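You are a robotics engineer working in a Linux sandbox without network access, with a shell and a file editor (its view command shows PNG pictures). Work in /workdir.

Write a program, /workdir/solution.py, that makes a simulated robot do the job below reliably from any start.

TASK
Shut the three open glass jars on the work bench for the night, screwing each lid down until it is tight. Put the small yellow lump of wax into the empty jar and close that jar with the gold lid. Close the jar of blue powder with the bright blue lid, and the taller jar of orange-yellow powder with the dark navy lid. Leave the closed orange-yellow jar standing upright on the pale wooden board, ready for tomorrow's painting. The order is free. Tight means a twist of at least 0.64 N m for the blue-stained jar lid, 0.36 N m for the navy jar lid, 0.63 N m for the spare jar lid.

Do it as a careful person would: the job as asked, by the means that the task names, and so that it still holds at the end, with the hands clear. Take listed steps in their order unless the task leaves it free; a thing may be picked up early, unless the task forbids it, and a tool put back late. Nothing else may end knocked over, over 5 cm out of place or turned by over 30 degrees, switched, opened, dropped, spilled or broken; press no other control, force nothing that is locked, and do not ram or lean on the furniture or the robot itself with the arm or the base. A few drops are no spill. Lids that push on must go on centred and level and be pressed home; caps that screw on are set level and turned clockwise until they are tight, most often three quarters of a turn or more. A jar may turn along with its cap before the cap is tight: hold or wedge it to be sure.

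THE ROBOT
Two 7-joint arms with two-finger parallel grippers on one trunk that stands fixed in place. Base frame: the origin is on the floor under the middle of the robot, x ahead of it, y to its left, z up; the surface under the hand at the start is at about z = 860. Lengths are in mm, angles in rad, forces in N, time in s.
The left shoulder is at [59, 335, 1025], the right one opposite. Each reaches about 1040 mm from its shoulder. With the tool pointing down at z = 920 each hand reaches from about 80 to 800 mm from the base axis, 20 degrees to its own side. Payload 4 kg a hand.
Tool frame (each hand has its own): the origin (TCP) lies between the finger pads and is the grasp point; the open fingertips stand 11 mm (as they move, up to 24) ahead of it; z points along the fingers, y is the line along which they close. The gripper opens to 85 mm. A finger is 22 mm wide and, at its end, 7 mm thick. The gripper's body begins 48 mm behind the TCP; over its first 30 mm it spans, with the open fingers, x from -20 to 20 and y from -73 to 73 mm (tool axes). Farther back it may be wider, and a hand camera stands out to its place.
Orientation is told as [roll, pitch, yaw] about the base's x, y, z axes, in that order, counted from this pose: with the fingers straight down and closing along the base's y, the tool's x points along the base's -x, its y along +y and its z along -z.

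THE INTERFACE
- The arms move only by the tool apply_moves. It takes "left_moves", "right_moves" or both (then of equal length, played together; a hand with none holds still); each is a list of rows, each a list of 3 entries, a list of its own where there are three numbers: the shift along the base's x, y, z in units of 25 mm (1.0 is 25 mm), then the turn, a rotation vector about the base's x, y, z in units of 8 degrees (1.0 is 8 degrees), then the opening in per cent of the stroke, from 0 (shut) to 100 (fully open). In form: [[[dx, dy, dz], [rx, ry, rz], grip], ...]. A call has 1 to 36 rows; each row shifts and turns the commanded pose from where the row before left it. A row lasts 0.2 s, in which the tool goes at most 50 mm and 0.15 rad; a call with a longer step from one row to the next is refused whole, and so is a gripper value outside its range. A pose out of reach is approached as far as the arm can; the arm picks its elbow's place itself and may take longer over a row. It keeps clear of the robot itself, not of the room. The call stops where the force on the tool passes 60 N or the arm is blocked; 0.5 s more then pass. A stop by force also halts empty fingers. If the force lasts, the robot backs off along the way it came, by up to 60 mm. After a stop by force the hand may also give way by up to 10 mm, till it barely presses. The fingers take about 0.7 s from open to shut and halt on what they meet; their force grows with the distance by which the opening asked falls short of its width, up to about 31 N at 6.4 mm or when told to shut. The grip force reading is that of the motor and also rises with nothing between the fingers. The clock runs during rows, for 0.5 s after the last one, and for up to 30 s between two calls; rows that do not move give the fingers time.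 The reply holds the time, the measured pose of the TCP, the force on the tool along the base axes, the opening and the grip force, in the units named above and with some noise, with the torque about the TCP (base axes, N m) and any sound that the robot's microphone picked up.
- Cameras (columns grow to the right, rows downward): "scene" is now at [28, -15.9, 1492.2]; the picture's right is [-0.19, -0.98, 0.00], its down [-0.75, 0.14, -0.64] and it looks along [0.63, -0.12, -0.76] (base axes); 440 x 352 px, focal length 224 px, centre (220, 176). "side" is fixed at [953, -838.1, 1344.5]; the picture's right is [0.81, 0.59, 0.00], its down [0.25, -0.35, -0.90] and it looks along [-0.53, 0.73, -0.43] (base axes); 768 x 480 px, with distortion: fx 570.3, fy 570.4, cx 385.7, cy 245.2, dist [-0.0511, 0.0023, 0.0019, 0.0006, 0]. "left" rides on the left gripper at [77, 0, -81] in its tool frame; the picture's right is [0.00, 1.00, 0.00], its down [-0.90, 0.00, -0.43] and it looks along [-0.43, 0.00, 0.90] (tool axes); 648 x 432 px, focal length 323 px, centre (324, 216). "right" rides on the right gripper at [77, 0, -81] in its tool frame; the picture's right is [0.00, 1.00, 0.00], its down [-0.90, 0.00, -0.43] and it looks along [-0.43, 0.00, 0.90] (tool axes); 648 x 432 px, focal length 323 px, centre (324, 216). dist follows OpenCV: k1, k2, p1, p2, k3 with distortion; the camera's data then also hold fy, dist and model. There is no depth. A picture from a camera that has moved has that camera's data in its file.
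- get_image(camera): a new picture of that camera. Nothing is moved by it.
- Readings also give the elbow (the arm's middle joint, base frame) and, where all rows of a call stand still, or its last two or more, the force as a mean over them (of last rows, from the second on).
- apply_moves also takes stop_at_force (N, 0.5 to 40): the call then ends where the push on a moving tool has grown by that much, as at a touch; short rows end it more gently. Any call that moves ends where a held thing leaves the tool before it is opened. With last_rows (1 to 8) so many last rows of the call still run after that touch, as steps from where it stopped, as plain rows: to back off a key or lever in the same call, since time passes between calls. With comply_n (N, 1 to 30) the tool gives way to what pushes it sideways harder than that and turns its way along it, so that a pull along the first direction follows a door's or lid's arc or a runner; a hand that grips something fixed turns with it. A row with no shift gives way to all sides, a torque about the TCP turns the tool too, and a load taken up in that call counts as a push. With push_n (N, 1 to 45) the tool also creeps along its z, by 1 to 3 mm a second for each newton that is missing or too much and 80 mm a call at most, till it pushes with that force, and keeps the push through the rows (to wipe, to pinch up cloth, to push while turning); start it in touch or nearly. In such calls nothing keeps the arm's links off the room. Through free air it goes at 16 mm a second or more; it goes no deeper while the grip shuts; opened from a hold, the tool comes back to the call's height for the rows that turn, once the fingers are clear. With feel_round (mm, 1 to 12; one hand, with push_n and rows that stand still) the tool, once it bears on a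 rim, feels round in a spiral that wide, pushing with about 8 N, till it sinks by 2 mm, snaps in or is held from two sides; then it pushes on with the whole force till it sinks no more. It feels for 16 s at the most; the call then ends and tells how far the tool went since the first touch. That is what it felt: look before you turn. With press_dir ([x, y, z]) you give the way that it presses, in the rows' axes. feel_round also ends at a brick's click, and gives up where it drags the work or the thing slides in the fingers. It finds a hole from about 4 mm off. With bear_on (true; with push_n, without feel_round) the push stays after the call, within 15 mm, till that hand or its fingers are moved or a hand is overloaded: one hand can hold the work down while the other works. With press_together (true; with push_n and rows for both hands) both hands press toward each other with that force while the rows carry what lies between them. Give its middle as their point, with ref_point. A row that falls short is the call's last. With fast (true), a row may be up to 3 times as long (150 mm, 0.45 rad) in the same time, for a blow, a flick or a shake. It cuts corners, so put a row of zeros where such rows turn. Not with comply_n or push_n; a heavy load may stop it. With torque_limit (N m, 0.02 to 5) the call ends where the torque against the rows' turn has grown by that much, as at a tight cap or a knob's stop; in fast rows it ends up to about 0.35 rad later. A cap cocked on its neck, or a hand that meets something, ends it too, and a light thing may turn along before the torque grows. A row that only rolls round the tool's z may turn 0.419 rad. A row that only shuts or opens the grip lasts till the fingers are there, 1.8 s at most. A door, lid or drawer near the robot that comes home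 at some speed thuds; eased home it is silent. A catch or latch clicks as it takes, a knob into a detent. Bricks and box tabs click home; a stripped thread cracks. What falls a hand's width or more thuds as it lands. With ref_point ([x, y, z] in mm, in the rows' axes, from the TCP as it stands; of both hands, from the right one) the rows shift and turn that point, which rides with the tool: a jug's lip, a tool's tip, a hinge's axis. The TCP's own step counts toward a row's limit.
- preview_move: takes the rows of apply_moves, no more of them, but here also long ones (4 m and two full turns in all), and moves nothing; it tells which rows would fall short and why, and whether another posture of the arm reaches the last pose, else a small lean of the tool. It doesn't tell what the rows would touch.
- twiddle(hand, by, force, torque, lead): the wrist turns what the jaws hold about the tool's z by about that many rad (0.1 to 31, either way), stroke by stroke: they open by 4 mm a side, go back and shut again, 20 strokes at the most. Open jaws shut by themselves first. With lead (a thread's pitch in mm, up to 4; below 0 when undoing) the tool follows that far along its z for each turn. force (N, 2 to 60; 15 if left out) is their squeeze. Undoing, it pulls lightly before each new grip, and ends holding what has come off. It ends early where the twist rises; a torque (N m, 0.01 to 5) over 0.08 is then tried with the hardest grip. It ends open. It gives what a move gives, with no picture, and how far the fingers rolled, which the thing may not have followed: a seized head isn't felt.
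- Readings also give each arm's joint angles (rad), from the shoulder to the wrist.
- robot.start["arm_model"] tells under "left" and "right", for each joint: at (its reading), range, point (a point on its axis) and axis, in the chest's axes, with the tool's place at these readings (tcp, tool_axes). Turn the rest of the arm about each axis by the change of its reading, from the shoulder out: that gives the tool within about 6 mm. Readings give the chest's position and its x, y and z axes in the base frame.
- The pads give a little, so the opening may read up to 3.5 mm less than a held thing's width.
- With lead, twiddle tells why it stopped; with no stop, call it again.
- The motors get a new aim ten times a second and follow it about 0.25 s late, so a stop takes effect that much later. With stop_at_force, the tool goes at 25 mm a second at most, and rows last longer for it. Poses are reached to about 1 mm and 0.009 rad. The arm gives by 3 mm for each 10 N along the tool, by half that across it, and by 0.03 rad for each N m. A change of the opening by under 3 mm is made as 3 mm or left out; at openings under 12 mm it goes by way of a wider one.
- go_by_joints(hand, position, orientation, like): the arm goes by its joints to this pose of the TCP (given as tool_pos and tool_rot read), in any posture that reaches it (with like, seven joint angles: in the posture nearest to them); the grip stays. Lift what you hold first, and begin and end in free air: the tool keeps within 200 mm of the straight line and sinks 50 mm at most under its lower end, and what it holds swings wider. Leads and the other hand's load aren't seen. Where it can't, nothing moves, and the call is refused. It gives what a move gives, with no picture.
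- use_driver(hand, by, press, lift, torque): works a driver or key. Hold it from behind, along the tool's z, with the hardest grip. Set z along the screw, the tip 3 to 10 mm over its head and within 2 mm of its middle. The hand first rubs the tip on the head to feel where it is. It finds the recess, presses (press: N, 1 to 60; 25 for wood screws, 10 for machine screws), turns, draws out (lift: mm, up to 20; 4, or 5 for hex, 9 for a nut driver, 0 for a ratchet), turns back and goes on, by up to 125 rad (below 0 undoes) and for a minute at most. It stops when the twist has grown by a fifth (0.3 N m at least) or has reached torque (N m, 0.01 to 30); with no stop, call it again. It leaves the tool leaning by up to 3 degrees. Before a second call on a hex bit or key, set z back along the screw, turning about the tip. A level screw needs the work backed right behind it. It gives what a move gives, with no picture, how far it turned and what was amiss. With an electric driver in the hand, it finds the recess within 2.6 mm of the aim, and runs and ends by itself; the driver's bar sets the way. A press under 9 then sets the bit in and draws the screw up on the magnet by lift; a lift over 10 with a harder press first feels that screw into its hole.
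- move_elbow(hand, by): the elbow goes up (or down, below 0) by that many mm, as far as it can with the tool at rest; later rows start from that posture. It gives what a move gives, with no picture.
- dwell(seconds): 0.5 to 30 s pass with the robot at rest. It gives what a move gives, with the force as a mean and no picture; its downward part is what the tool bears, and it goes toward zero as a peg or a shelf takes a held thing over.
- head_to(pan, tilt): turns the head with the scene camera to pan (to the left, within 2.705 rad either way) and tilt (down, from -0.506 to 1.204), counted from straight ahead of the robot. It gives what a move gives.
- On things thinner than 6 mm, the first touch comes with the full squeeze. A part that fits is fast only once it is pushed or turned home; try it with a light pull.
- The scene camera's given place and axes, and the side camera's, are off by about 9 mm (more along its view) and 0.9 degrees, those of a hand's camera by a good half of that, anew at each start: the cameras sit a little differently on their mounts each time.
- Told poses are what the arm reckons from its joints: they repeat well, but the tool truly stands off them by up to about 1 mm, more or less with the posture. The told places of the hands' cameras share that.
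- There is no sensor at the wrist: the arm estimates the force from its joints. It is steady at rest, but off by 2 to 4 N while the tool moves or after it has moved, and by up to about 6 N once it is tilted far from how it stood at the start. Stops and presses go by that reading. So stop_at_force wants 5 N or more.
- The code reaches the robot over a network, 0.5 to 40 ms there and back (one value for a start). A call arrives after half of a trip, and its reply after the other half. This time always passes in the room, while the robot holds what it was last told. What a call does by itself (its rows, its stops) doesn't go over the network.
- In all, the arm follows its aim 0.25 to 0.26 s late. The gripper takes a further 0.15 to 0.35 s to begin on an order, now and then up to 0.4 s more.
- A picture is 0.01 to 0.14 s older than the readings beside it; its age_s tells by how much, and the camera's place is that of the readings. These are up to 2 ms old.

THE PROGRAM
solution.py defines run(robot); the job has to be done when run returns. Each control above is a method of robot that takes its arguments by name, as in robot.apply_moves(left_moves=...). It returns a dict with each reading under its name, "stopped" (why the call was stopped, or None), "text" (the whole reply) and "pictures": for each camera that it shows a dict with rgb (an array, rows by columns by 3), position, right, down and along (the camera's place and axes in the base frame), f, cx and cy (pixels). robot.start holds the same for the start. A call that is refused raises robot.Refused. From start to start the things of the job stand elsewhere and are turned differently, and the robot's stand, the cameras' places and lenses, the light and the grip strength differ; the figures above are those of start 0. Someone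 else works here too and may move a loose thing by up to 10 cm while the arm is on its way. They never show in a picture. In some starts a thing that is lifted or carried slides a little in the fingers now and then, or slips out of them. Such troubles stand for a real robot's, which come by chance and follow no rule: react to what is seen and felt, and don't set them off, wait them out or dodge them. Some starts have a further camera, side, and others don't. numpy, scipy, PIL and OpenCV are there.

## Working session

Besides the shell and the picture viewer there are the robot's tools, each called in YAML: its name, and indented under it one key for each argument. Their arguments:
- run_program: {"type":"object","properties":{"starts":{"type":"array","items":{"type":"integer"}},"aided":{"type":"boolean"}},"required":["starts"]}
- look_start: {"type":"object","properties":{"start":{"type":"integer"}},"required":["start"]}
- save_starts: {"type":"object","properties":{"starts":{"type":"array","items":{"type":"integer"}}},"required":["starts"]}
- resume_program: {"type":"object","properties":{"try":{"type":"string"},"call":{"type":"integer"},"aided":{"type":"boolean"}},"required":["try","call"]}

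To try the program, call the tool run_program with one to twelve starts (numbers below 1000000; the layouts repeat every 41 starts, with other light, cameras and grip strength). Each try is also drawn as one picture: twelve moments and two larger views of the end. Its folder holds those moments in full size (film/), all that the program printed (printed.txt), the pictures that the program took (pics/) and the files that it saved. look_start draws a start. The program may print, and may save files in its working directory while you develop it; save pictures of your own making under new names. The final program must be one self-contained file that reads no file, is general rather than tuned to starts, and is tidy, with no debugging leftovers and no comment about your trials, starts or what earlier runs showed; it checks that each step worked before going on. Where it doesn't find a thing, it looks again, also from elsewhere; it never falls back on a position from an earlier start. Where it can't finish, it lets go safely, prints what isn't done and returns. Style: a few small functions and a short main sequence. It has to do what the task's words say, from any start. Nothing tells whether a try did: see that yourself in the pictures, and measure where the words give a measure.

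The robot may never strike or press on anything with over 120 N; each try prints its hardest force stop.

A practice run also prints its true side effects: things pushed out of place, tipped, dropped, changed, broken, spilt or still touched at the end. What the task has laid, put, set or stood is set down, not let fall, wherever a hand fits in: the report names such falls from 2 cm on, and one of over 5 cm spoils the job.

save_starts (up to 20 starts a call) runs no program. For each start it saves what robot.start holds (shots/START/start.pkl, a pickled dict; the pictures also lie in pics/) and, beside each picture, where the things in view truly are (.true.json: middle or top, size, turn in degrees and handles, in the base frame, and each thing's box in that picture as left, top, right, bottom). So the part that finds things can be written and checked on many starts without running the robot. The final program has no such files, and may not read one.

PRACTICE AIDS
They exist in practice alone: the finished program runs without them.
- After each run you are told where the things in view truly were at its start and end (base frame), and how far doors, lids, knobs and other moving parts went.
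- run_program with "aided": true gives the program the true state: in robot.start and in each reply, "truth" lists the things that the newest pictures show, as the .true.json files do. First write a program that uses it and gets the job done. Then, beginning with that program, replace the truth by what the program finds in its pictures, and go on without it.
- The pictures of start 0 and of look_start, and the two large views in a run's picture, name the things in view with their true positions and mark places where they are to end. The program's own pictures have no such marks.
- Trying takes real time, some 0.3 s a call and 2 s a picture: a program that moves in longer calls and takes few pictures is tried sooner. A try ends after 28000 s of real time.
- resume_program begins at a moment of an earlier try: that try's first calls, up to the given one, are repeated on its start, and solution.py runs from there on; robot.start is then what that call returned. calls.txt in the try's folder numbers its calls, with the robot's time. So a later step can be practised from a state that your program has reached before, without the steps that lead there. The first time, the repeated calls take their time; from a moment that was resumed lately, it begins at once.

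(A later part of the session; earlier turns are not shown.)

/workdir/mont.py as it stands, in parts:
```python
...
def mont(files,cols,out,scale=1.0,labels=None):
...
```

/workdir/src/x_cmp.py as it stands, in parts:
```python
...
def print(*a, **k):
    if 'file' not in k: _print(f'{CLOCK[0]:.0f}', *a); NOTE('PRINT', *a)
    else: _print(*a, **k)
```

run_program:
  starts: [128,89,52,67,56,45]

```text
start 128: the program ran to its end; ended at 581 s after 324 calls; force stops 0; side effects: none; picture: runs/025_start128/film.png
truly, at the start (base frame, mm): wax lump middle [375.0, -183.0, 865.0], turned -44.0 degrees; spare jar middle [559.0, 110.0, 903.0], turned -6.0 degrees; blue pigment jar middle [862.0, 281.0, 903.0], turned 24.0 degrees; ochre pigment jar middle [698.0, -94.0, 918.0], turned 75.0 degrees; birch painting panel middle [518.0, -388.0, 869.0], turned -3.0 degrees; navy jar lid middle [340.0, 50.0, 865.0], turned -90.0 degrees; white tissue middle [497.0, -74.0, 861.0], its own corners [[468.0, 0.0, 861.0], [427.0, -112.0, 860.0], [525.0, -148.0, 860.0], [566.0, -36.0, 862.0]], 100% lying open; lilac tissue middle [499.0, -53.0, 860.0], its own corners [[477.0, 24.0, 860.0], [426.0, -85.0, 860.0], [521.0, -129.0, 860.0], [572.0, -21.0, 860.0]], 100% lying open; pencil middle [521.0, 8.0, 863.0], turned 157.0 degrees; spare jar lid middle [280.0, 300.0, 865.0], turned -90.0 degrees; blue-stained jar lid middle [380.0, 350.0, 865.0], turned -90.0 degrees; tin of yellow wax middle [711.0, 8.0, 918.0], turned -90.0 degrees; typed paper slip middle [630.0, 160.0, 860.0], its own corners [[634.0, 176.0, 860.0], [621.0, 145.0, 860.0], [626.0, 143.0, 860.0], [639.0, 174.0, 860.0]], 100% lying open
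truly, at the end (base frame, mm): wax lump middle [541.0, 119.0, 870.0], turned 23.0 degrees; spare jar middle [555.0, 109.0, 903.0], turned -14.0 degrees; blue pigment jar middle [862.0, 281.0, 903.0], turned 11.0 degrees; ochre pigment jar middle [522.0, -388.0, 936.0], turned 66.0 degrees; birch painting panel middle [518.0, -388.0, 869.0], turned -3.0 degrees; navy jar lid middle [522.0, -388.0, 991.0], turned 175.0 degrees; batch stamp middle [380.0, -520.0, 899.0], turned -90.0 degrees; pigment spoon middle [500.0, 425.0, 867.0], turned 5.0 degrees; sponge middle [530.0, -520.0, 876.0]; granite grinding slab middle [515.0, 585.0, 870.0], turned -87.0 degrees; recipe card middle [230.0, -580.0, 860.0], its own corners [[188.0, -519.0, 860.0], [196.0, -646.0, 860.0], [272.0, -641.0, 860.0], [263.0, -514.0, 860.0]], 100% lying open; spare jar lid middle [555.0, 109.0, 943.0], turned 167.0 degrees; right hot plate heat dial middle [699.0, 475.0, 903.0], turned to 210.0 degrees (shut 210.0, open 0.0)
truly, parts that move: right hot plate heat dial turns from 210 (shut) to 0 (open) degrees: 210 at the start, 210 to 210 on the way, 210 at the end; paint cleaner spray trigger turns from 0 (shut) to 20 (open) degrees: -0 at the start, -0 to -0 on the way, -0 at the end; timer dial turns from 0 (shut) to 355 (open) degrees: 0 at the start, 0 to 0 on the way, 0 at the end
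The navy lid is tight: 0.86 N m felt, 0.36 N m wanted.
The gold lid is tight: 0.98 N m felt, 0.63 N m wanted.
The bright blue lid is tight: 0.88 N m felt, 0.64 N m wanted.

start 89: the program ran to its end; ended at 701 s after 391 calls; force stops 0; side effects: none; picture: runs/025_start89/film.png
truly, at the start (base frame, mm): wax lump middle [612.0, -225.0, 865.0], turned 127.0 degrees; spare jar middle [424.0, 344.0, 903.0], turned 26.0 degrees; blue pigment jar middle [993.0, 243.0, 903.0], turned 2.0 degrees; ochre pigment jar middle [724.0, 74.0, 918.0], turned -114.0 degrees; birch painting panel middle [755.0, -299.0, 869.0], turned 176.0 degrees; spare jar lid middle [430.0, 250.0, 865.0], turned -90.0 degrees; blue-stained jar lid middle [530.0, 300.0, 865.0], turned -90.0 degrees; navy jar lid middle [490.0, 0.0, 865.0], turned -90.0 degrees; pigment spoon middle [650.0, 375.0, 867.0], turned 5.0 degrees; lilac tissue middle [649.0, -103.0, 860.0], its own corners [[627.0, -26.0, 860.0], [576.0, -135.0, 860.0], [671.0, -179.0, 860.0], [722.0, -71.0, 860.0]], 100% lying open; white tissue middle [647.0, -124.0, 861.0], its own corners [[618.0, -50.0, 861.0], [577.0, -162.0, 860.0], [675.0, -198.0, 860.0], [716.0, -86.0, 862.0]], 100% lying open; pencil middle [671.0, -42.0, 863.0], turned 157.0 degrees
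truly, at the end (base frame, mm): wax lump middle [433.0, 334.0, 870.0], turned 147.0 degrees; spare jar middle [426.0, 345.0, 903.0], turned 23.0 degrees; blue pigment jar middle [993.0, 242.0, 903.0], turned 7.0 degrees; ochre pigment jar middle [761.0, -299.0, 936.0], turned -114.0 degrees; birch painting panel middle [755.0, -299.0, 869.0], turned 176.0 degrees; spare jar lid middle [426.0, 345.0, 943.0], turned -177.0 degrees; batch stamp middle [530.0, -570.0, 899.0], turned -90.0 degrees; recipe card middle [380.0, -630.0, 860.0], its own corners [[338.0, -569.0, 860.0], [346.0, -696.0, 860.0], [422.0, -691.0, 860.0], [413.0, -564.0, 860.0]], 100% lying open; weighing dish middle [450.0, 690.0, 875.0], turned -90.0 degrees
truly, parts that move: right hot plate heat dial turns from 210 (shut) to 0 (open) degrees: 210 at the start, 210 to 210 on the way, 210 at the end
The navy lid is tight: 0.90 N m felt, 0.36 N m wanted.
The gold lid is tight: 1.52 N m felt, 0.63 N m wanted.
The bright blue lid is tight: 1.28 N m felt, 0.64 N m wanted.

start 52: the program ran to its end; ended at 571 s after 291 calls; force stops 0; side effects: none; picture: runs/025_start52/film.png
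truly, at the start (base frame, mm): wax lump middle [434.0, -105.0, 865.0], turned 12.0 degrees; spare jar middle [504.0, 137.0, 903.0], turned -158.0 degrees; blue pigment jar middle [751.0, 324.0, 903.0], turned -9.0 degrees; ochre pigment jar middle [612.0, 206.0, 918.0], turned -5.0 degrees; birch painting panel middle [522.0, -366.0, 869.0], turned 96.0 degrees; spare jar lid middle [430.0, 300.0, 865.0], turned -90.0 degrees; dried dye root middle [624.0, 224.0, 952.0], turned -35.0 degrees; navy jar lid middle [490.0, 50.0, 865.0], turned -90.0 degrees; blue-stained jar lid middle [530.0, 350.0, 865.0], turned -90.0 degrees
truly, at the end (base frame, mm): wax lump middle [506.0, 148.0, 870.0], turned 22.0 degrees; spare jar middle [503.0, 138.0, 903.0], turned -158.0 degrees; blue pigment jar middle [750.0, 325.0, 903.0], turned -6.0 degrees; ochre pigment jar middle [524.0, -366.0, 936.0], turned -7.0 degrees; birch painting panel middle [522.0, -366.0, 869.0], turned 96.0 degrees; navy jar lid middle [524.0, -366.0, 991.0], turned 152.0 degrees; batch stamp middle [530.0, -520.0, 899.0], turned -90.0 degrees; recipe card middle [380.0, -580.0, 860.0], its own corners [[338.0, -519.0, 860.0], [346.0, -646.0, 860.0], [422.0, -641.0, 860.0], [413.0, -514.0, 860.0]], 100% lying open; spare jar lid middle [503.0, 138.0, 943.0], turned -175.0 degrees
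truly, parts that move: right hot plate heat dial turns from 210 (shut) to 0 (open) degrees: 210 at the start, 210 to 210 on the way, 210 at the end
The navy lid is tight: 0.84 N m felt, 0.36 N m wanted.
The gold lid is tight: 1.34 N m felt, 0.63 N m wanted.
The bright blue lid is tight: 1.15 N m felt, 0.64 N m wanted.

start 67: the program ran to its end; ended at 552 s after 297 calls; force stops 0; side effects: none; picture: runs/025_start67/film.png
truly, at the start (base frame, mm): wax lump middle [323.0, -2.0, 865.0], turned -150.0 degrees; spare jar middle [428.0, 133.0, 903.0], turned -10.0 degrees; blue pigment jar middle [635.0, 259.0, 903.0], turned 139.0 degrees; ochre pigment jar middle [867.0, -144.0, 918.0], turned 88.0 degrees; birch painting panel middle [721.0, -384.0, 869.0], turned 120.0 degrees; navy jar lid middle [490.0, 0.0, 865.0], turned -90.0 degrees; spare jar lid middle [430.0, 250.0, 865.0], turned -90.0 degrees; white tissue middle [647.0, -124.0, 861.0], its own corners [[618.0, -50.0, 861.0], [577.0, -162.0, 860.0], [675.0, -198.0, 860.0], [716.0, -86.0, 862.0]], 100% lying open; lilac tissue middle [649.0, -103.0, 860.0], its own corners [[627.0, -26.0, 860.0], [576.0, -135.0, 860.0], [671.0, -179.0, 860.0], [722.0, -71.0, 860.0]], 100% lying open; blue-stained jar lid middle [530.0, 300.0, 865.0], turned -90.0 degrees; pencil middle [671.0, -42.0, 863.0], turned 157.0 degrees
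truly, at the end (base frame, mm): spare jar middle [427.0, 132.0, 903.0], turned -21.0 degrees; blue pigment jar middle [636.0, 260.0, 903.0], turned 143.0 degrees; ochre pigment jar middle [724.0, -387.0, 936.0], turned 91.0 degrees; birch painting panel middle [721.0, -384.0, 869.0], turned 120.0 degrees; spare jar lid middle [427.0, 132.0, 943.0], turned 171.0 degrees; batch stamp middle [530.0, -570.0, 899.0], turned -90.0 degrees; blue-stained jar lid middle [636.0, 260.0, 943.0], turned -166.0 degrees; recipe card middle [380.0, -630.0, 860.0], its own corners [[338.0, -569.0, 860.0], [346.0, -696.0, 860.0], [422.0, -691.0, 860.0], [413.0, -564.0, 860.0]], 100% lying open; navy jar lid middle [724.0, -387.0, 991.0], turned -168.0 degrees
truly, parts that move: right hot plate heat dial turns from 210 (shut) to 0 (open) degrees: 210 at the start, 210 to 210 on the way, 210 at the end
The navy lid is tight: 1.05 N m felt, 0.36 N m wanted.
The gold lid is tight: 1.20 N m felt, 0.63 N m wanted.
The bright blue lid is tight: 1.35 N m felt, 0.64 N m wanted.

start 56: the program ran to its end; ended at 507 s after 271 calls; force stops 0; side effects: none; picture: runs/025_start56/film.png
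truly, at the start (base frame, mm): wax lump middle [595.0, 89.0, 865.0], turned -148.0 degrees; spare jar middle [462.0, 97.0, 903.0], turned 9.0 degrees; blue pigment jar middle [659.0, 288.0, 903.0], turned 154.0 degrees; ochre pigment jar middle [784.0, -172.0, 918.0], turned -84.0 degrees; birch painting panel middle [608.0, -281.0, 869.0], turned 173.0 degrees; navy jar lid middle [490.0, 0.0, 865.0], turned -90.0 degrees; spare jar lid middle [430.0, 250.0, 865.0], turned -90.0 degrees; blue-stained jar lid middle [530.0, 300.0, 865.0], turned -90.0 degrees; white tissue middle [647.0, -124.0, 861.0], its own corners [[618.0, -50.0, 861.0], [577.0, -162.0, 860.0], [675.0, -198.0, 860.0], [716.0, -86.0, 862.0]], 100% lying open; lilac tissue middle [649.0, -103.0, 860.0], its own corners [[627.0, -26.0, 860.0], [576.0, -135.0, 860.0], [671.0, -179.0, 860.0], [722.0, -71.0, 860.0]], 100% lying open; pencil middle [671.0, -42.0, 863.0], turned 157.0 degrees
truly, at the end (base frame, mm): wax lump middle [452.0, 94.0, 870.0], turned -143.0 degrees; spare jar middle [461.0, 96.0, 903.0], turned -4.0 degrees; blue pigment jar middle [657.0, 284.0, 903.0], turned 140.0 degrees; ochre pigment jar middle [613.0, -281.0, 936.0], turned -90.0 degrees; birch painting panel middle [608.0, -281.0, 869.0], turned 173.0 degrees; navy jar lid middle [613.0, -281.0, 991.0], turned -166.0 degrees; batch stamp middle [530.0, -570.0, 899.0], turned -90.0 degrees; blue-stained jar lid middle [657.0, 284.0, 943.0], turned 125.0 degrees; spare jar lid middle [461.0, 96.0, 943.0], turned 171.0 degrees; recipe card middle [380.0, -630.0, 860.0], its own corners [[338.0, -569.0, 860.0], [346.0, -696.0, 860.0], [422.0, -691.0, 860.0], [413.0, -564.0, 860.0]], 100% lying open; weighing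 dish middle [450.0, 690.0, 875.0], turned -90.0 degrees
truly, parts that move: right hot plate heat dial turns from 210 (shut) to 0 (open) degrees: 210 at the start, 210 to 210 on the way, 210 at the end
The navy lid is tight: 0.99 N m felt, 0.36 N m wanted.
The gold lid is tight: 1.09 N m felt, 0.63 N m wanted.
The bright blue lid is tight: 1.16 N m felt, 0.64 N m wanted.

start 45: the program ran to its end; ended at 568 s after 282 calls; force stops 0; side effects: none; picture: runs/025_start45/film.png
truly, at the start (base frame, mm): wax lump middle [310.0, -133.0, 865.0], turned -155.0 degrees; spare jar middle [634.0, 169.0, 903.0], turned 130.0 degrees; blue pigment jar middle [793.0, 387.0, 903.0], turned 128.0 degrees; ochre pigment jar middle [870.0, -138.0, 918.0], turned 49.0 degrees; birch painting panel middle [737.0, -256.0, 869.0], turned -87.0 degrees; navy jar lid middle [490.0, 50.0, 865.0], turned -90.0 degrees; spare jar lid middle [430.0, 300.0, 865.0], turned -90.0 degrees; white tissue middle [647.0, -74.0, 861.0], its own corners [[618.0, 0.0, 861.0], [577.0, -112.0, 860.0], [675.0, -148.0, 860.0], [716.0, -36.0, 862.0]], 100% lying open; lilac tissue middle [649.0, -53.0, 860.0], its own corners [[627.0, 24.0, 860.0], [576.0, -85.0, 860.0], [671.0, -129.0, 860.0], [722.0, -21.0, 860.0]], 100% lying open; blue-stained jar lid middle [530.0, 350.0, 865.0], turned -90.0 degrees; pencil middle [671.0, 8.0, 863.0], turned 157.0 degrees
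truly, at the end (base frame, mm): wax lump middle [642.0, 171.0, 870.0], turned -138.0 degrees; spare jar middle [634.0, 168.0, 903.0], turned 130.0 degrees; blue pigment jar middle [794.0, 386.0, 903.0], turned 126.0 degrees; ochre pigment jar middle [737.0, -260.0, 936.0], turned 47.0 degrees; birch painting panel middle [737.0, -256.0, 869.0], turned -87.0 degrees; batch stamp middle [530.0, -520.0, 899.0], turned -90.0 degrees; recipe card middle [380.0, -580.0, 860.0], its own corners [[338.0, -519.0, 860.0], [346.0, -646.0, 860.0], [422.0, -641.0, 860.0], [413.0, -514.0, 860.0]], 100% lying open; spare jar lid middle [634.0, 168.0, 943.0], turned 177.0 degrees; navy jar lid middle [737.0, -260.0, 991.0], turned 174.0 degrees
truly, parts that move: right hot plate heat dial turns from 210 (shut) to 0 (open) degrees: 210 at the start, 210 to 210 on the way, 210 at the end
The navy lid is tight: 0.98 N m felt, 0.36 N m wanted.
The gold lid is tight: 1.42 N m felt, 0.63 N m wanted.
The bright blue lid is tight: 1.66 N m felt, 0.64 N m wanted.
```

```bash
cd /workdir; ls runs/025_start67/ runs/025_start67/film; ls runs/025_start67/pics | grep -c png; head -c 1500 runs/025_start45/calls.txt; cat mont.py
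```

```text
runs/025_start67/:
calls.txt
film
film.png
pics
printed.txt
solution.py

runs/025_start67/film:
00_0s.png
01_25s.png
02_58s.png
03_98s.png
04_130s.png
05_166s.png
06_198s.png
07_253s.png
08_321s.png
09_397s.png
10_467s.png
11_552s.png
75
1 5.9 s go_by_joints
2 12.2 s go_by_joints
3 12.3 s get_image
4 15.2 s go_by_joints
5 15.3 s get_image
6 19.0 s go_by_joints
7 19.1 s get_image
8 25.4 s go_by_joints
9 25.4 s get_image
10 29.8 s go_by_joints
11 29.9 s get_image
12 39.7 s go_by_joints
13 39.8 s get_image
14 50.5 s go_by_joints
15 50.5 s get_image
16 58.5 s go_by_joints
17 61.1 s go_by_joints
18 61.1 s get_image
19 64.0 s go_by_joints
20 64.1 s get_image
21 67.8 s go_by_joints
22 67.9 s get_image
23 74.2 s go_by_joints
24 74.2 s get_image
25 78.7 s go_by_joints
26 78.7 s get_image
27 88.5 s go_by_joints
28 88.6 s get_image
29 99.3 s go_by_joints
30 99.3 s get_image
31 107.3 s go_by_joints
32 117.7 s go_by_joints
33 117.8 s get_image
34 118.8 s apply_moves
35 118.8 s get_image
36 122.5 s apply_moves
37 124.2 s apply_moves
38 126.7 s apply_moves
39 131.6 s apply_moves
40 133.2 s apply_moves
41 134.1 s apply_moves
42 136.7 s apply_moves
43 139.2 s apply_moves
44 140.3 s apply_moves
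45 141.4 s apply_moves
46 141.5 s get_image
47 148.4 s go_by_joints
48 148.5 s get_image
49 149.7 s apply_moves
50 149.8 s get_image
51 153.8 s apply_moves
52 155.6 s apply_moves
53 155.6 s get_image
54 161.2 s go_by_joints
55 161.3 s get_image
56 162.9 s apply_moves
57 162.9 s get_image
58 166.4 s apply_moves
59 167.1 s apply_moves
60 168.9 s apply_moves
61 170.6 s apply_moves
62 172.3 s apply_moves
63 174.7 s apply_moves
64 175.4 s apply_moves
65 175.5 s get_image
66 176.7 s apply_moves
67 176.7 s get_image
68 177.9 s apply_moves
69 1import sys,cv2,numpy as np
def mont(files,cols,out,scale=1.0,labels=None):
    ims=[cv2.imread(f) if isinstance(f,str) else f for f in files]
    h=max(i.shape[0] for i in ims); w=max(i.shape[1] for i in ims)
    rows=(len(ims)+cols-1)//cols
    M=np.zeros((rows*h,cols*w,3),np.uint8)
    for k,i in enumerate(ims):
        i=i.copy()
        if labels: cv2.putText(i,str(labels[k]),(4,18),0,0.6,(0,0,255),2)
        M[k//cols*h:k//cols*h+i.shape[0],k%cols*w:k%cols*w+i.shape[1]]=i
    if scale!=1: M=cv2.resize(M,None,fx=scale,fy=scale,interpolation=cv2.INTER_AREA if scale<1 else cv2.INTER_CUBIC)
    cv2.imwrite(out,M)
if __name__=='__main__':
    mont(sys.argv[4:],int(sys.argv[2]),sys.argv[1],float(sys.argv[3]),[f.split('/')[-1][:-4] if len(set(x.split('/')[-1] for x in sys.argv[4:]))>1 else f.split('/')[-3] for f in sys.argv[4:]])
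```

View /workdir/runs/025_start89/film.png

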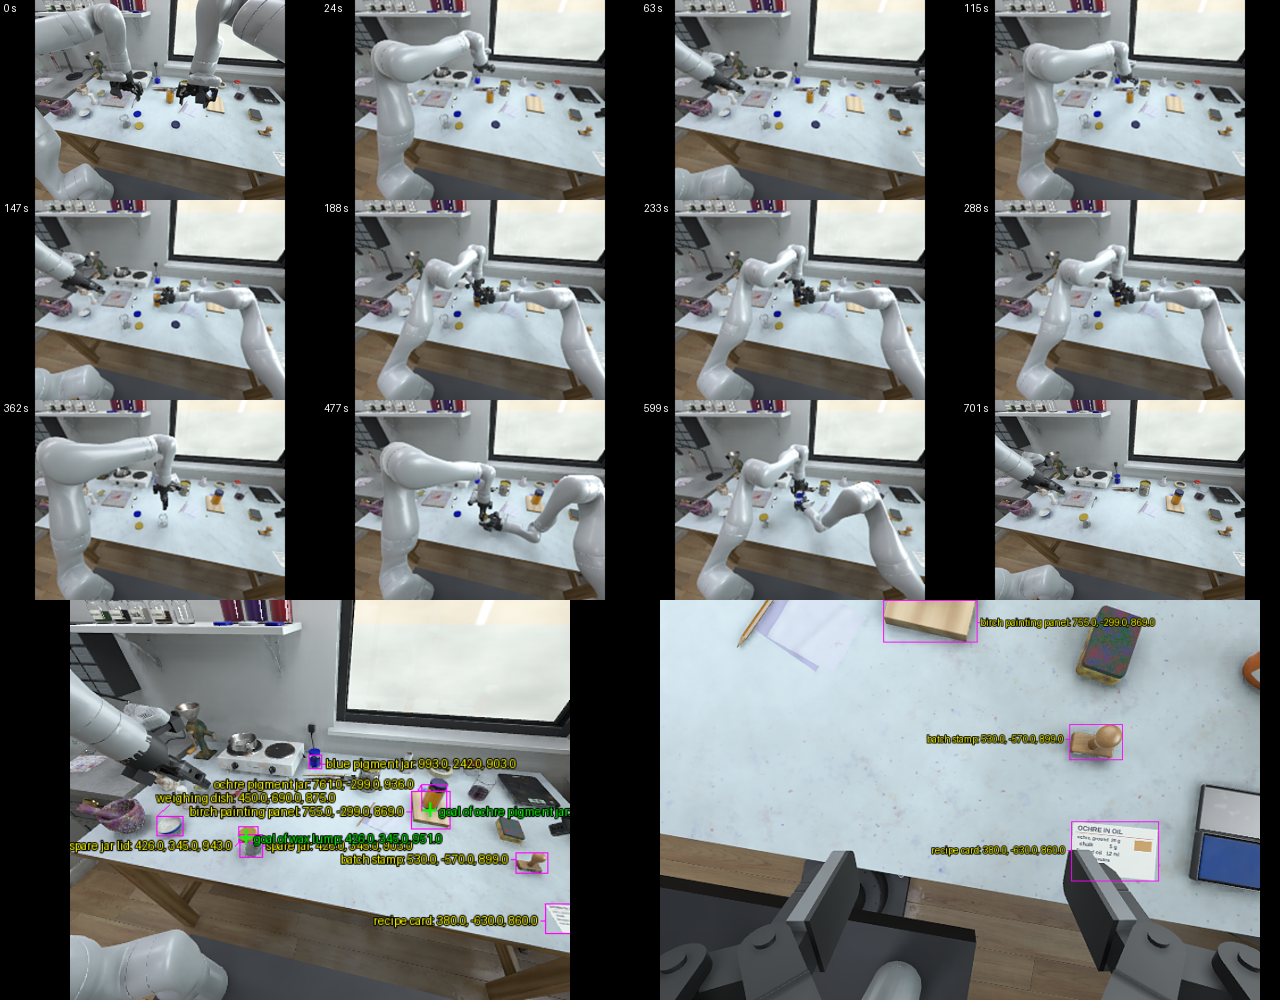

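```bash
cd /workdir; cat > ck.py <<'E'
# sheet of the check pictures of unaided tries
import sys,glob,os,cv2,numpy as np
from mont import mont
ims=[];lab=[]
for run in sys.argv[1:]:
    F=sorted(f for f in glob.glob(run+'/pics/*.png') if not os.path.basename(f).startswith('000_'))
    C=[l.split() for l in open(run+'/calls.txt')]; k=0; n=0; sel=[]; last=None
    for i,c in enumerate(C):
        if c[3]=='get_image':
            wax=last=='go_by_joints' and 7<=n<12 and C[i-2][3]!='x' and C[i+1][3]=='go_by_joints' if i+1<len(C) else False
            if n>=11 and last=='apply_moves' and C[i+1][3]=='apply_moves' and C[i+2][3]=='go_by_joints' or (last=='go_by_joints' and n>=8): sel.append((k,c[1],n))
            k+=1; n=0
        elif c[3]=='apply_moves': n+=1
        last=c[3]
    sel=sel[:5]+[(k-1,'end',0)]
    print(run,sel)
    for j in range(6):
        if j<len(sel): ims.append(cv2.imread(F[sel[j][0]])); lab.append(f'{run[10:]} {sel[j][1]}')
        else: ims.append(np.zeros((432,648,3),'u1')); lab.append('')
mont(ims,6,'v/a.png',0.5,lab)
E
python ck.py runs/025_*
```

```text
runs/025_start128 [(25, '217.1', 26), (36, '309.1', 9), (65, 'end', 0)]
runs/025_start45 [(26, '206.7', 14), (37, '306.5', 9), (68, 'end', 0)]
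runs/025_start52 [(25, '215.1', 21), (36, '321.2', 9), (65, 'end', 0)]
runs/025_start56 [(26, '206.1', 17), (37, '299.5', 9), (62, 'end', 0)]
runs/025_start67 [(25, '203.7', 16), (36, '302.1', 9), (70, 'end', 0)]
runs/025_start89 [(27, '291.7', 86), (41, '414.9', 9), (73, 'end', 0)]
```

View /workdir/v/a.png

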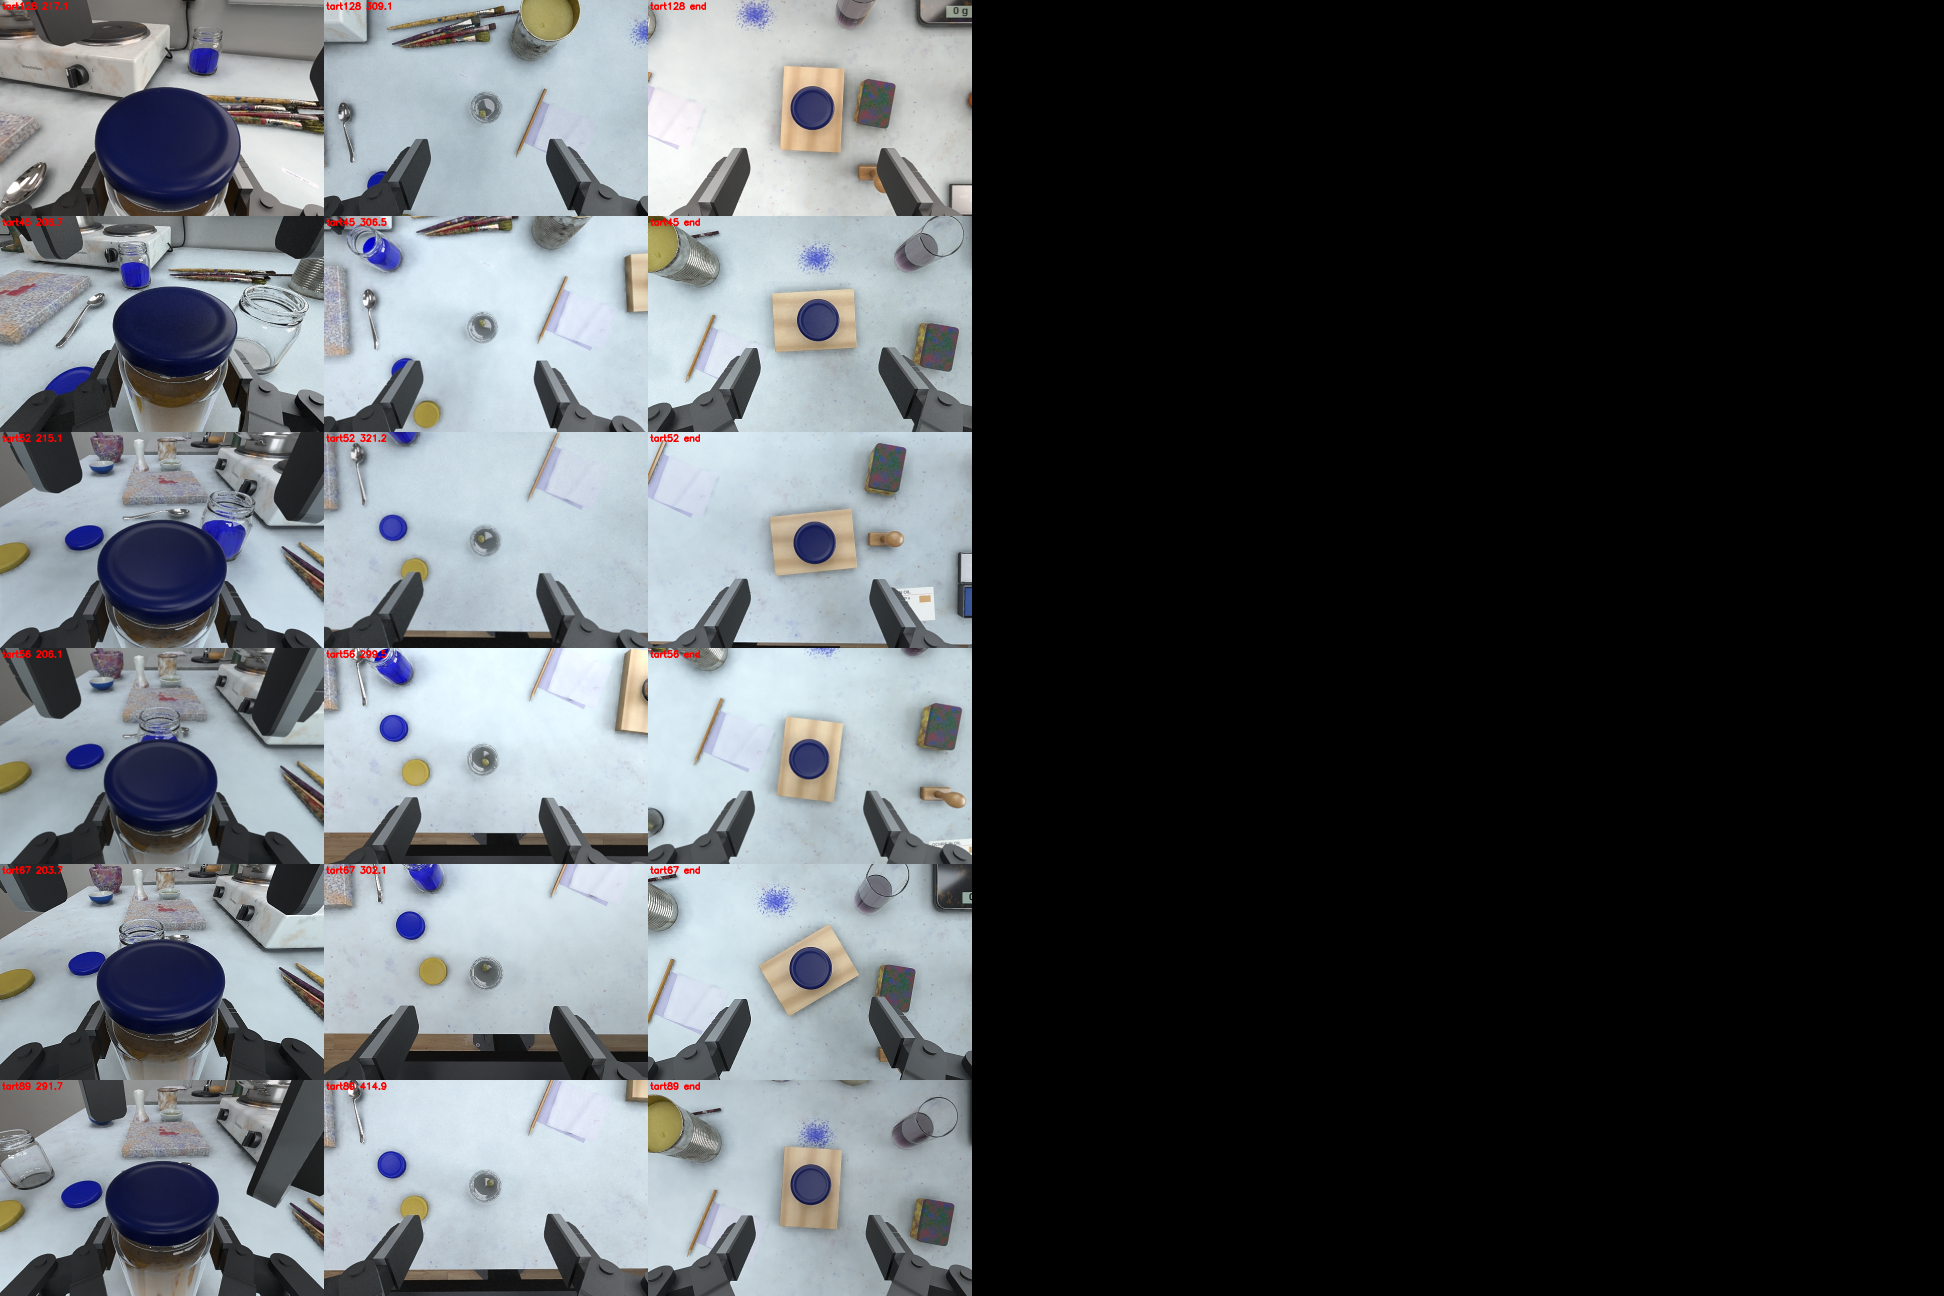

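```bash
cd /workdir; sed -i "s/ and C\[i+2\]\[3\]=='go_by_joints' or/ and 'go_by_joints' in (C[i+2][3],C[i+3][3]) or/" ck.py; awk '$2>175 && $2<296' runs/025_start89/calls.txt | awk '{printf "%s:%s%s ",$1,$2,substr($4,1,1)}'; echo; echo; awk '$2>185 && $2<210' runs/025_start45/calls.txt | awk '{printf "%s:%s%s ",$1,$2,substr($4,1,1)}'
cat > solution.py <<'E'
import numpy as np
def run(robot):
    def show(r,tag):
        T={t['name']:t for t in robot.get_image(camera='right').get('truth',[])}
        j,l=T.get('ochre pigment jar'),T.get('navy jar lid')
        print(tag,'tw',round((r['left_torque'][2]-r['right_torque'][2])/2,2),r['left_torque'],r['right_torque'],'gap',r['left_finger_gap'],r['left_grip_force'],r['right_grip_force'],'yaw',round(np.degrees(r['left_tool_rot'][2])),j and j['yaw'],l and l['yaw'],j and l and (j['yaw']-l['yaw'])%360,l and l['centre'],[x for x in r['text'].split('\n') if 'sound' in x or 'crack' in x])
    show(robot.start,'start')
    Z=[[0,0,0],[0,0,0],0]
    for k in range(8):
        show(robot.apply_moves(left_moves=[[[0,0,0],[0,0,-0.4],0],Z,Z]),k)
    show(robot.apply_moves(left_moves=[[[0,0,0],[0,0,0],90]]*3),'open')
E
```

```text
73:176.9a 74:176.9g 75:179.5a 76:181.5a 77:185.2a 78:185.9a 79:187.9a 80:190.7a 81:191.8a 82:192.9a 83:194.0a 84:195.2a 85:196.3a 86:197.4a 87:198.5a 88:199.7a 89:200.8a 90:201.9a 91:203.0a 92:204.1a 93:205.3a 94:206.4a 95:207.5a 96:208.6a 97:209.8a 98:210.9a 99:212.0a 100:213.1a 101:214.3a 102:215.4a 103:217.3a 104:221.2a 105:222.0a 106:223.5a 107:226.2a 108:227.3a 109:228.5a 110:229.7a 111:230.9a 112:232.0a 113:233.1a 114:234.2a 115:235.4a 116:236.5a 117:237.6a 118:238.7a 119:239.9a 120:241.0a 121:242.1a 122:243.2a 123:244.4a 124:245.5a 125:246.6a 126:247.7a 127:248.8a 128:250.0a 129:251.1a 130:252.6a 131:256.6a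 132:257.3a 133:259.0a 134:262.1a 135:263.2a 136:264.4a 137:265.6a 138:266.8a 139:267.9a 140:269.0a 141:270.1a 142:271.3a 143:272.4a 144:273.5a 145:274.6a 146:275.8a 147:276.9a 148:278.0a 149:279.1a 150:280.2a 151:281.4a 152:282.5a 153:283.6a 154:284.8a 155:285.9a 156:287.0a 157:288.1a 158:289.2a 159:290.8a 160:291.7a 161:291.7g 162:292.7a 

73:185.1a 74:189.0a 75:189.8a 76:191.5a 77:195.8a 78:197.0a 79:198.1a 80:199.2a 81:201.2a 82:202.3a 83:203.4a 84:205.8a 85:206.7a 86:206.7g 87:207.7a 
```

resume_program:
  try: "runs/025_start89"
  call: 158
  aided: true

```text
start 89: the program ran to its end; ended at 300 s after 19 calls; force stops 0; side effects: ochre jar is still touched; picture: runs/026_start89/film.png
truly, at the start (base frame, mm): wax lump middle [612.0, -225.0, 865.0], turned 127.0 degrees; spare jar middle [424.0, 344.0, 903.0], turned 26.0 degrees; blue pigment jar middle [993.0, 243.0, 903.0], turned 2.0 degrees; ochre pigment jar middle [724.0, 74.0, 918.0], turned -114.0 degrees; birch painting panel middle [755.0, -299.0, 869.0], turned 176.0 degrees; spare jar lid middle [430.0, 250.0, 865.0], turned -90.0 degrees; blue-stained jar lid middle [530.0, 300.0, 865.0], turned -90.0 degrees; navy jar lid middle [490.0, 0.0, 865.0], turned -90.0 degrees; pigment spoon middle [650.0, 375.0, 867.0], turned 5.0 degrees; lilac tissue middle [649.0, -103.0, 860.0], its own corners [[627.0, -26.0, 860.0], [576.0, -135.0, 860.0], [671.0, -179.0, 860.0], [722.0, -71.0, 860.0]], 100% lying open; white tissue middle [647.0, -124.0, 861.0], its own corners [[618.0, -50.0, 861.0], [577.0, -162.0, 860.0], [675.0, -198.0, 860.0], [716.0, -86.0, 862.0]], 100% lying open; pencil middle [671.0, -42.0, 863.0], turned 157.0 degrees
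truly, at the end (base frame, mm): wax lump middle [612.0, -225.0, 865.0], turned 127.0 degrees; spare jar middle [424.0, 344.0, 903.0], turned 26.0 degrees; blue pigment jar middle [993.0, 243.0, 903.0], turned 2.0 degrees; ochre pigment jar middle [659.0, 169.0, 918.0], turned -116.0 degrees; birch painting panel middle [755.0, -299.0, 869.0], turned 176.0 degrees; navy jar lid middle [659.0, 170.0, 973.0], turned -56.0 degrees; typed paper slip middle [780.0, 109.0, 860.0], its own corners [[784.0, 126.0, 860.0], [771.0, 95.0, 860.0], [776.0, 93.0, 860.0], [789.0, 124.0, 860.0]], 100% lying open; blue-stained jar lid middle [530.0, 300.0, 865.0], turned -90.0 degrees; wide bristle brush middle [857.0, 150.0, 865.0], turned -83.0 degrees; pigment spoon middle [650.0, 375.0, 867.0], turned 5.0 degrees; pencil middle [671.0, -42.0, 863.0], turned 157.0 degrees; thin wooden brush middle [873.0, 165.0, 863.0], turned -75.0 degrees; red flat brush middle [872.0, 132.0, 865.0], turned -78.0 degrees; purple flat brush middle [880.0, 173.0, 865.0], turned -74.0 degrees; spare jar lid middle [430.0, 250.0, 865.0], turned -90.0 degrees; wooden bristle brush middle [909.0, 151.0, 865.0], turned -80.0 degrees
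truly, parts that move: right hot plate heat dial turns from 210 (shut) to 0 (open) degrees: 210 at the start, 210 to 210 on the way, 210 at the end
start tw 1.21 [-0.1, 0.44, 0.72] [-0.6, -0.36, -1.69] gap 62.9 38.3 38.5 yaw -136 -115.0 -56.0 301.0 [662.0, 168.0, 974.0] []
0 tw 1.83 [-0.09, 0.54, 1.3] [-0.42, -0.25, -2.37] gap 62.9 37.7 38.6 yaw -138 -117.0 -58.0 301.0 [662.0, 168.0, 974.0] []
1 tw 1.75 [-0.21, 0.34, 1.39] [-0.43, 0.05, -2.11] gap 63.2 38.6 37.2 yaw -142 -117.0 -58.0 301.0 [663.0, 168.0, 974.0] []
2 tw 1.63 [-0.27, 0.17, 1.15] [-0.28, 0.2, -2.11] gap 63.7 38.6 38.0 yaw -145 -117.0 -58.0 301.0 [664.0, 168.0, 974.0] []
3 tw 1.39 [-0.18, 0.22, 0.97] [0.01, 0.08, -1.81] gap 63.7 38.8 37.9 yaw -149 -117.0 -57.0 300.0 [663.0, 168.0, 974.0] []
4 tw 1.25 [-0.1, 0.32, 0.71] [-0.17, 0.15, -1.78] gap 63.2 38.8 38.4 yaw -152 -116.0 -57.0 301.0 [664.0, 167.0, 974.0] []
5 tw 0.92 [-0.17, 0.62, 0.47] [-0.26, -0.05, -1.38] gap 62.9 38.3 37.8 yaw -156 -116.0 -57.0 301.0 [664.0, 167.0, 974.0] []
6 tw 1.45 [-0.39, 0.72, 1.09] [-0.06, -0.26, -1.81] gap 62.4 36.7 38.1 yaw -158 -117.0 -58.0 301.0 [664.0, 167.0, 974.0] []
7 tw 1.81 [-0.34, 0.72, 1.41] [-0.06, -0.3, -2.2] gap 62.4 36.3 37.8 yaw -161 -118.0 -59.0 301.0 [664.0, 167.0, 974.0] []
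open tw 0.53 [-0.49, 0.3, 0.13] [-0.05, -0.16, -0.93] gap 77.2 1.0 37.9 yaw -161 -116.0 -56.0 300.0 [659.0, 170.0, 973.0] []
```

resume_program:
  try: "runs/025_start45"
  call: 83
  aided: true

```text
start 45: the program ran to its end; ended at 216 s after 19 calls; force stops 0; side effects: ochre jar is still touched; picture: runs/027_start45/film.png
truly, at the start (base frame, mm): wax lump middle [310.0, -133.0, 865.0], turned -155.0 degrees; spare jar middle [634.0, 169.0, 903.0], turned 130.0 degrees; blue pigment jar middle [793.0, 387.0, 903.0], turned 128.0 degrees; ochre pigment jar middle [870.0, -138.0, 918.0], turned 49.0 degrees; birch painting panel middle [737.0, -256.0, 869.0], turned -87.0 degrees; navy jar lid middle [490.0, 50.0, 865.0], turned -90.0 degrees; spare jar lid middle [430.0, 300.0, 865.0], turned -90.0 degrees; white tissue middle [647.0, -74.0, 861.0], its own corners [[618.0, 0.0, 861.0], [577.0, -112.0, 860.0], [675.0, -148.0, 860.0], [716.0, -36.0, 862.0]], 100% lying open; lilac tissue middle [649.0, -53.0, 860.0], its own corners [[627.0, 24.0, 860.0], [576.0, -85.0, 860.0], [671.0, -129.0, 860.0], [722.0, -21.0, 860.0]], 100% lying open; blue-stained jar lid middle [530.0, 350.0, 865.0], turned -90.0 degrees; pencil middle [671.0, 8.0, 863.0], turned 157.0 degrees
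truly, at the end (base frame, mm): wax lump middle [310.0, -133.0, 865.0], turned -155.0 degrees; spare jar middle [634.0, 169.0, 903.0], turned 130.0 degrees; blue pigment jar middle [793.0, 387.0, 903.0], turned 128.0 degrees; ochre pigment jar middle [538.0, 249.0, 918.0], turned 24.0 degrees; birch painting panel middle [737.0, -256.0, 869.0], turned -87.0 degrees; navy jar lid middle [538.0, 249.0, 974.0], turned 151.0 degrees; blue-stained jar lid middle [530.0, 350.0, 865.0], turned -90.0 degrees; spare jar lid middle [430.0, 300.0, 865.0], turned -90.0 degrees; pigment spoon middle [650.0, 425.0, 867.0], turned 5.0 degrees; typed paper slip middle [780.0, 159.0, 860.0], its own corners [[784.0, 176.0, 860.0], [771.0, 145.0, 860.0], [776.0, 143.0, 860.0], [789.0, 174.0, 860.0]], 100% lying open; pencil middle [671.0, 8.0, 863.0], turned 157.0 degrees; lilac tissue middle [649.0, -53.0, 860.0], its own corners [[627.0, 24.0, 860.0], [576.0, -85.0, 860.0], [671.0, -129.0, 860.0], [722.0, -21.0, 860.0]], 100% lying open; wide bristle brush middle [857.0, 200.0, 865.0], turned -83.0 degrees; white tissue middle [647.0, -74.0, 861.0], its own corners [[618.0, 0.0, 861.0], [577.0, -112.0, 860.0], [675.0, -148.0, 860.0], [716.0, -36.0, 862.0]], 100% lying open; thin wooden brush middle [873.0, 215.0, 863.0], turned -75.0 degrees; purple flat brush middle [880.0, 223.0, 865.0], turned -74.0 degrees
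truly, parts that move: right hot plate heat dial turns from 210 (shut) to 0 (open) degrees: 210 at the start, 210 to 210 on the way, 210 at the end
start tw 0.88 [-0.08, -0.05, 1.01] [-0.12, 0.24, -0.75] gap 62.7 44.7 44.6 yaw -165 46.0 173.0 233.0 [541.0, 249.0, 974.0] []
0 tw 0.71 [-0.09, 0.08, 0.95] [0.12, 0.19, -0.47] gap 62.7 44.6 41.5 yaw -169 43.0 170.0 233.0 [541.0, 249.0, 974.0] []
1 tw 0.83 [-0.3, -0.31, 0.99] [0.31, 0.42, -0.67] gap 62.7 44.7 40.4 yaw -171 40.0 167.0 233.0 [541.0, 249.0, 974.0] []
2 tw 1.22 [-0.2, 0.26, 1.47] [0.01, 0.27, -0.97] gap 62.7 44.5 40.0 yaw -174 38.0 164.0 234.0 [540.0, 248.0, 974.0] []
3 tw 1.75 [0.0, 0.1, 1.98] [-0.11, 0.47, -1.51] gap 62.7 44.7 40.4 yaw -176 36.0 162.0 234.0 [540.0, 248.0, 974.0] []
4 tw 1.58 [-0.05, -0.01, 1.85] [-0.02, 0.5, -1.3] gap 62.7 44.9 42.8 yaw -180 32.0 159.0 233.0 [540.0, 248.0, 974.0] []
5 tw 1.77 [-0.23, 0.2, 1.96] [-0.02, 0.29, -1.58] gap 62.7 45.1 44.3 yaw 177 29.0 156.0 233.0 [540.0, 248.0, 974.0] []
6 tw 1.16 [-0.46, 0.11, 1.43] [0.01, 0.45, -0.88] gap 62.7 44.6 44.9 yaw 173 25.0 152.0 233.0 [540.0, 248.0, 974.0] []
7 tw 1.08 [-0.25, 0.01, 1.4] [-0.01, 0.32, -0.77] gap 62.7 45.2 44.4 yaw 169 22.0 148.0 234.0 [539.0, 248.0, 974.0] []
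open tw -0.14 [-0.12, -0.07, 0.23] [0.13, 0.18, 0.51] gap 76.8 0.1 44.2 yaw 171 24.0 151.0 233.0 [538.0, 249.0, 974.0] []
```

```bash
cd /workdir; awk '$2>150 && $2<182' runs/025_start89/calls.txt | awk '{printf "%s:%s%s ",$1,$2,substr($4,1,2)}'; echo; cat > solution.py <<'E'
import numpy as np
def run(robot):
    def show(r,tag):
        T={t['name']:t for t in robot.get_image(camera='right').get('truth',[])}
        j,l=T.get('ochre pigment jar'),T.get('navy jar lid')
        print(tag,'tw',round((r['left_torque'][2]-r['right_torque'][2])/2,2),'F',r['left_wrist_force'],r['right_wrist_force'],'tcp',r['left_tool_pos'],'yaw',round(np.degrees(r['left_tool_rot'][2])),j['yaw'],l['yaw'],(j['yaw']-l['yaw'])%360,'lid',l['centre'],l.get('tilt'),'jar',j['centre'],j.get('tilt'))
    show(robot.start,'start')
    Z=[[0,0,0],[0,0,0],0]
    for k in range(5):
        show(robot.apply_moves(left_moves=[[[0,0,0],[0,0,-0.573],0]]*2,push_n=5),k)
    show(robot.apply_moves(left_moves=[[[0,0,0],[0,0,0],90]]*3),'open')
E
python - <<'E'
import glob,sys
sys.path.insert(0,'/workdir')
from mont import mont
F=sorted(glob.glob('/workdir/runs/025_start89/pics/*.png')); F=[f for f in F if '/000_' not in f]
mont(F[21:28],4,'/workdir/v/a.png',0.7,[f[-14:] for f in F[21:28]])
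E
```

```text
55:156.1go 56:156.1ge 57:157.7ap 58:157.8ge 59:161.2ap 60:161.9ap 61:164.1ap 62:165.8ap 63:168.0ap 64:170.1ap 65:170.8ap 66:170.8ge 67:172.0ap 68:172.0ge 69:173.2ap 70:173.2ge 71:174.4ap 72:174.4ge 73:176.9ap 74:176.9ge 75:179.5ap 76:181.5ap 
```

resume_program:
  try: "runs/025_start89"
  call: 74
  aided: true

```text
start 89: the program ran to its end; ended at 184 s after 13 calls; force stops 0; side effects: ochre jar is still touched; picture: runs/028_start89/film.png
truly, at the start (base frame, mm): wax lump middle [612.0, -225.0, 865.0], turned 127.0 degrees; spare jar middle [424.0, 344.0, 903.0], turned 26.0 degrees; blue pigment jar middle [993.0, 243.0, 903.0], turned 2.0 degrees; ochre pigment jar middle [724.0, 74.0, 918.0], turned -114.0 degrees; birch painting panel middle [755.0, -299.0, 869.0], turned 176.0 degrees; spare jar lid middle [430.0, 250.0, 865.0], turned -90.0 degrees; blue-stained jar lid middle [530.0, 300.0, 865.0], turned -90.0 degrees; navy jar lid middle [490.0, 0.0, 865.0], turned -90.0 degrees; pigment spoon middle [650.0, 375.0, 867.0], turned 5.0 degrees; lilac tissue middle [649.0, -103.0, 860.0], its own corners [[627.0, -26.0, 860.0], [576.0, -135.0, 860.0], [671.0, -179.0, 860.0], [722.0, -71.0, 860.0]], 100% lying open; white tissue middle [647.0, -124.0, 861.0], its own corners [[618.0, -50.0, 861.0], [577.0, -162.0, 860.0], [675.0, -198.0, 860.0], [716.0, -86.0, 862.0]], 100% lying open; pencil middle [671.0, -42.0, 863.0], turned 157.0 degrees
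truly, at the end (base frame, mm): wax lump middle [612.0, -225.0, 865.0], turned 127.0 degrees; spare jar middle [424.0, 344.0, 903.0], turned 26.0 degrees; blue pigment jar middle [993.0, 243.0, 903.0], turned 2.0 degrees; ochre pigment jar middle [662.0, 170.0, 918.0], turned -114.0 degrees; birch painting panel middle [755.0, -299.0, 869.0], turned 176.0 degrees; navy jar lid middle [661.0, 170.0, 976.0], turned -136.0 degrees; typed paper slip middle [780.0, 109.0, 860.0], its own corners [[784.0, 126.0, 860.0], [771.0, 95.0, 860.0], [776.0, 93.0, 860.0], [789.0, 124.0, 860.0]], 100% lying open; blue-stained jar lid middle [530.0, 300.0, 865.0], turned -90.0 degrees; wide bristle brush middle [857.0, 150.0, 865.0], turned -83.0 degrees; pigment spoon middle [650.0, 375.0, 867.0], turned 5.0 degrees; pencil middle [671.0, -42.0, 863.0], turned 157.0 degrees; thin wooden brush middle [873.0, 165.0, 863.0], turned -75.0 degrees; red flat brush middle [872.0, 132.0, 865.0], turned -78.0 degrees; purple flat brush middle [880.0, 173.0, 865.0], turned -74.0 degrees; spare jar lid middle [430.0, 250.0, 865.0], turned -90.0 degrees; wooden bristle brush middle [909.0, 151.0, 865.0], turned -80.0 degrees
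truly, parts that move: right hot plate heat dial turns from 210 (shut) to 0 (open) degrees: 210 at the start, 210 to 210 on the way, 210 at the end
start tw 0.38 F [0.0, 0.9, 1.0] [-4.2, 0.9, 2.4] tcp [662.2, 165.0, 992.1] yaw -89 -114.0 -89.0 335.0 lid [662.0, 165.0, 981.0] 1 jar [661.0, 170.0, 918.0] 0
0 tw 0.46 F [0.3, 0.1, 2.8] [-4.2, 0.7, 2.5] tcp [661.9, 164.4, 992.0] yaw -99 -114.0 -99.0 345.0 lid [662.0, 165.0, 981.0] 1 jar [661.0, 170.0, 918.0] 0
1 tw 0.52 F [-1.8, 0.6, 5.1] [-4.0, 0.8, 2.5] tcp [661.4, 164.9, 992.0] yaw -108 -114.0 -108.0 354.0 lid [661.0, 165.0, 981.0] 1 jar [661.0, 170.0, 918.0] 0
2 tw 0.36 F [-2.5, 1.1, 5.7] [-3.4, 1.3, 2.7] tcp [661.6, 164.6, 992.0] yaw -117 -114.0 -117.0 3.0 lid [661.0, 165.0, 981.0] 1 jar [661.0, 170.0, 918.0] 0
3 tw 0.5 F [-2.3, 1.1, 4.6] [-2.9, 1.9, 3.0] tcp [660.6, 164.3, 992.1] yaw -126 -114.0 -126.0 12.0 lid [660.0, 164.0, 981.0] 1 jar [662.0, 170.0, 918.0] 0
4 tw 0.47 F [-2.0, 1.1, 4.7] [-2.8, 1.5, 2.0] tcp [661.2, 165.4, 991.7] yaw -136 -114.0 -136.0 22.0 lid [661.0, 165.0, 981.0] 1 jar [662.0, 170.0, 918.0] 0
open tw 0.47 F [0.3, 1.3, 0.0] [-4.0, 1.0, 2.2] tcp [661.2, 166.0, 992.1] yaw -136 -114.0 -136.0 22.0 lid [661.0, 170.0, 976.0] 0 jar [662.0, 170.0, 918.0] 0
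```

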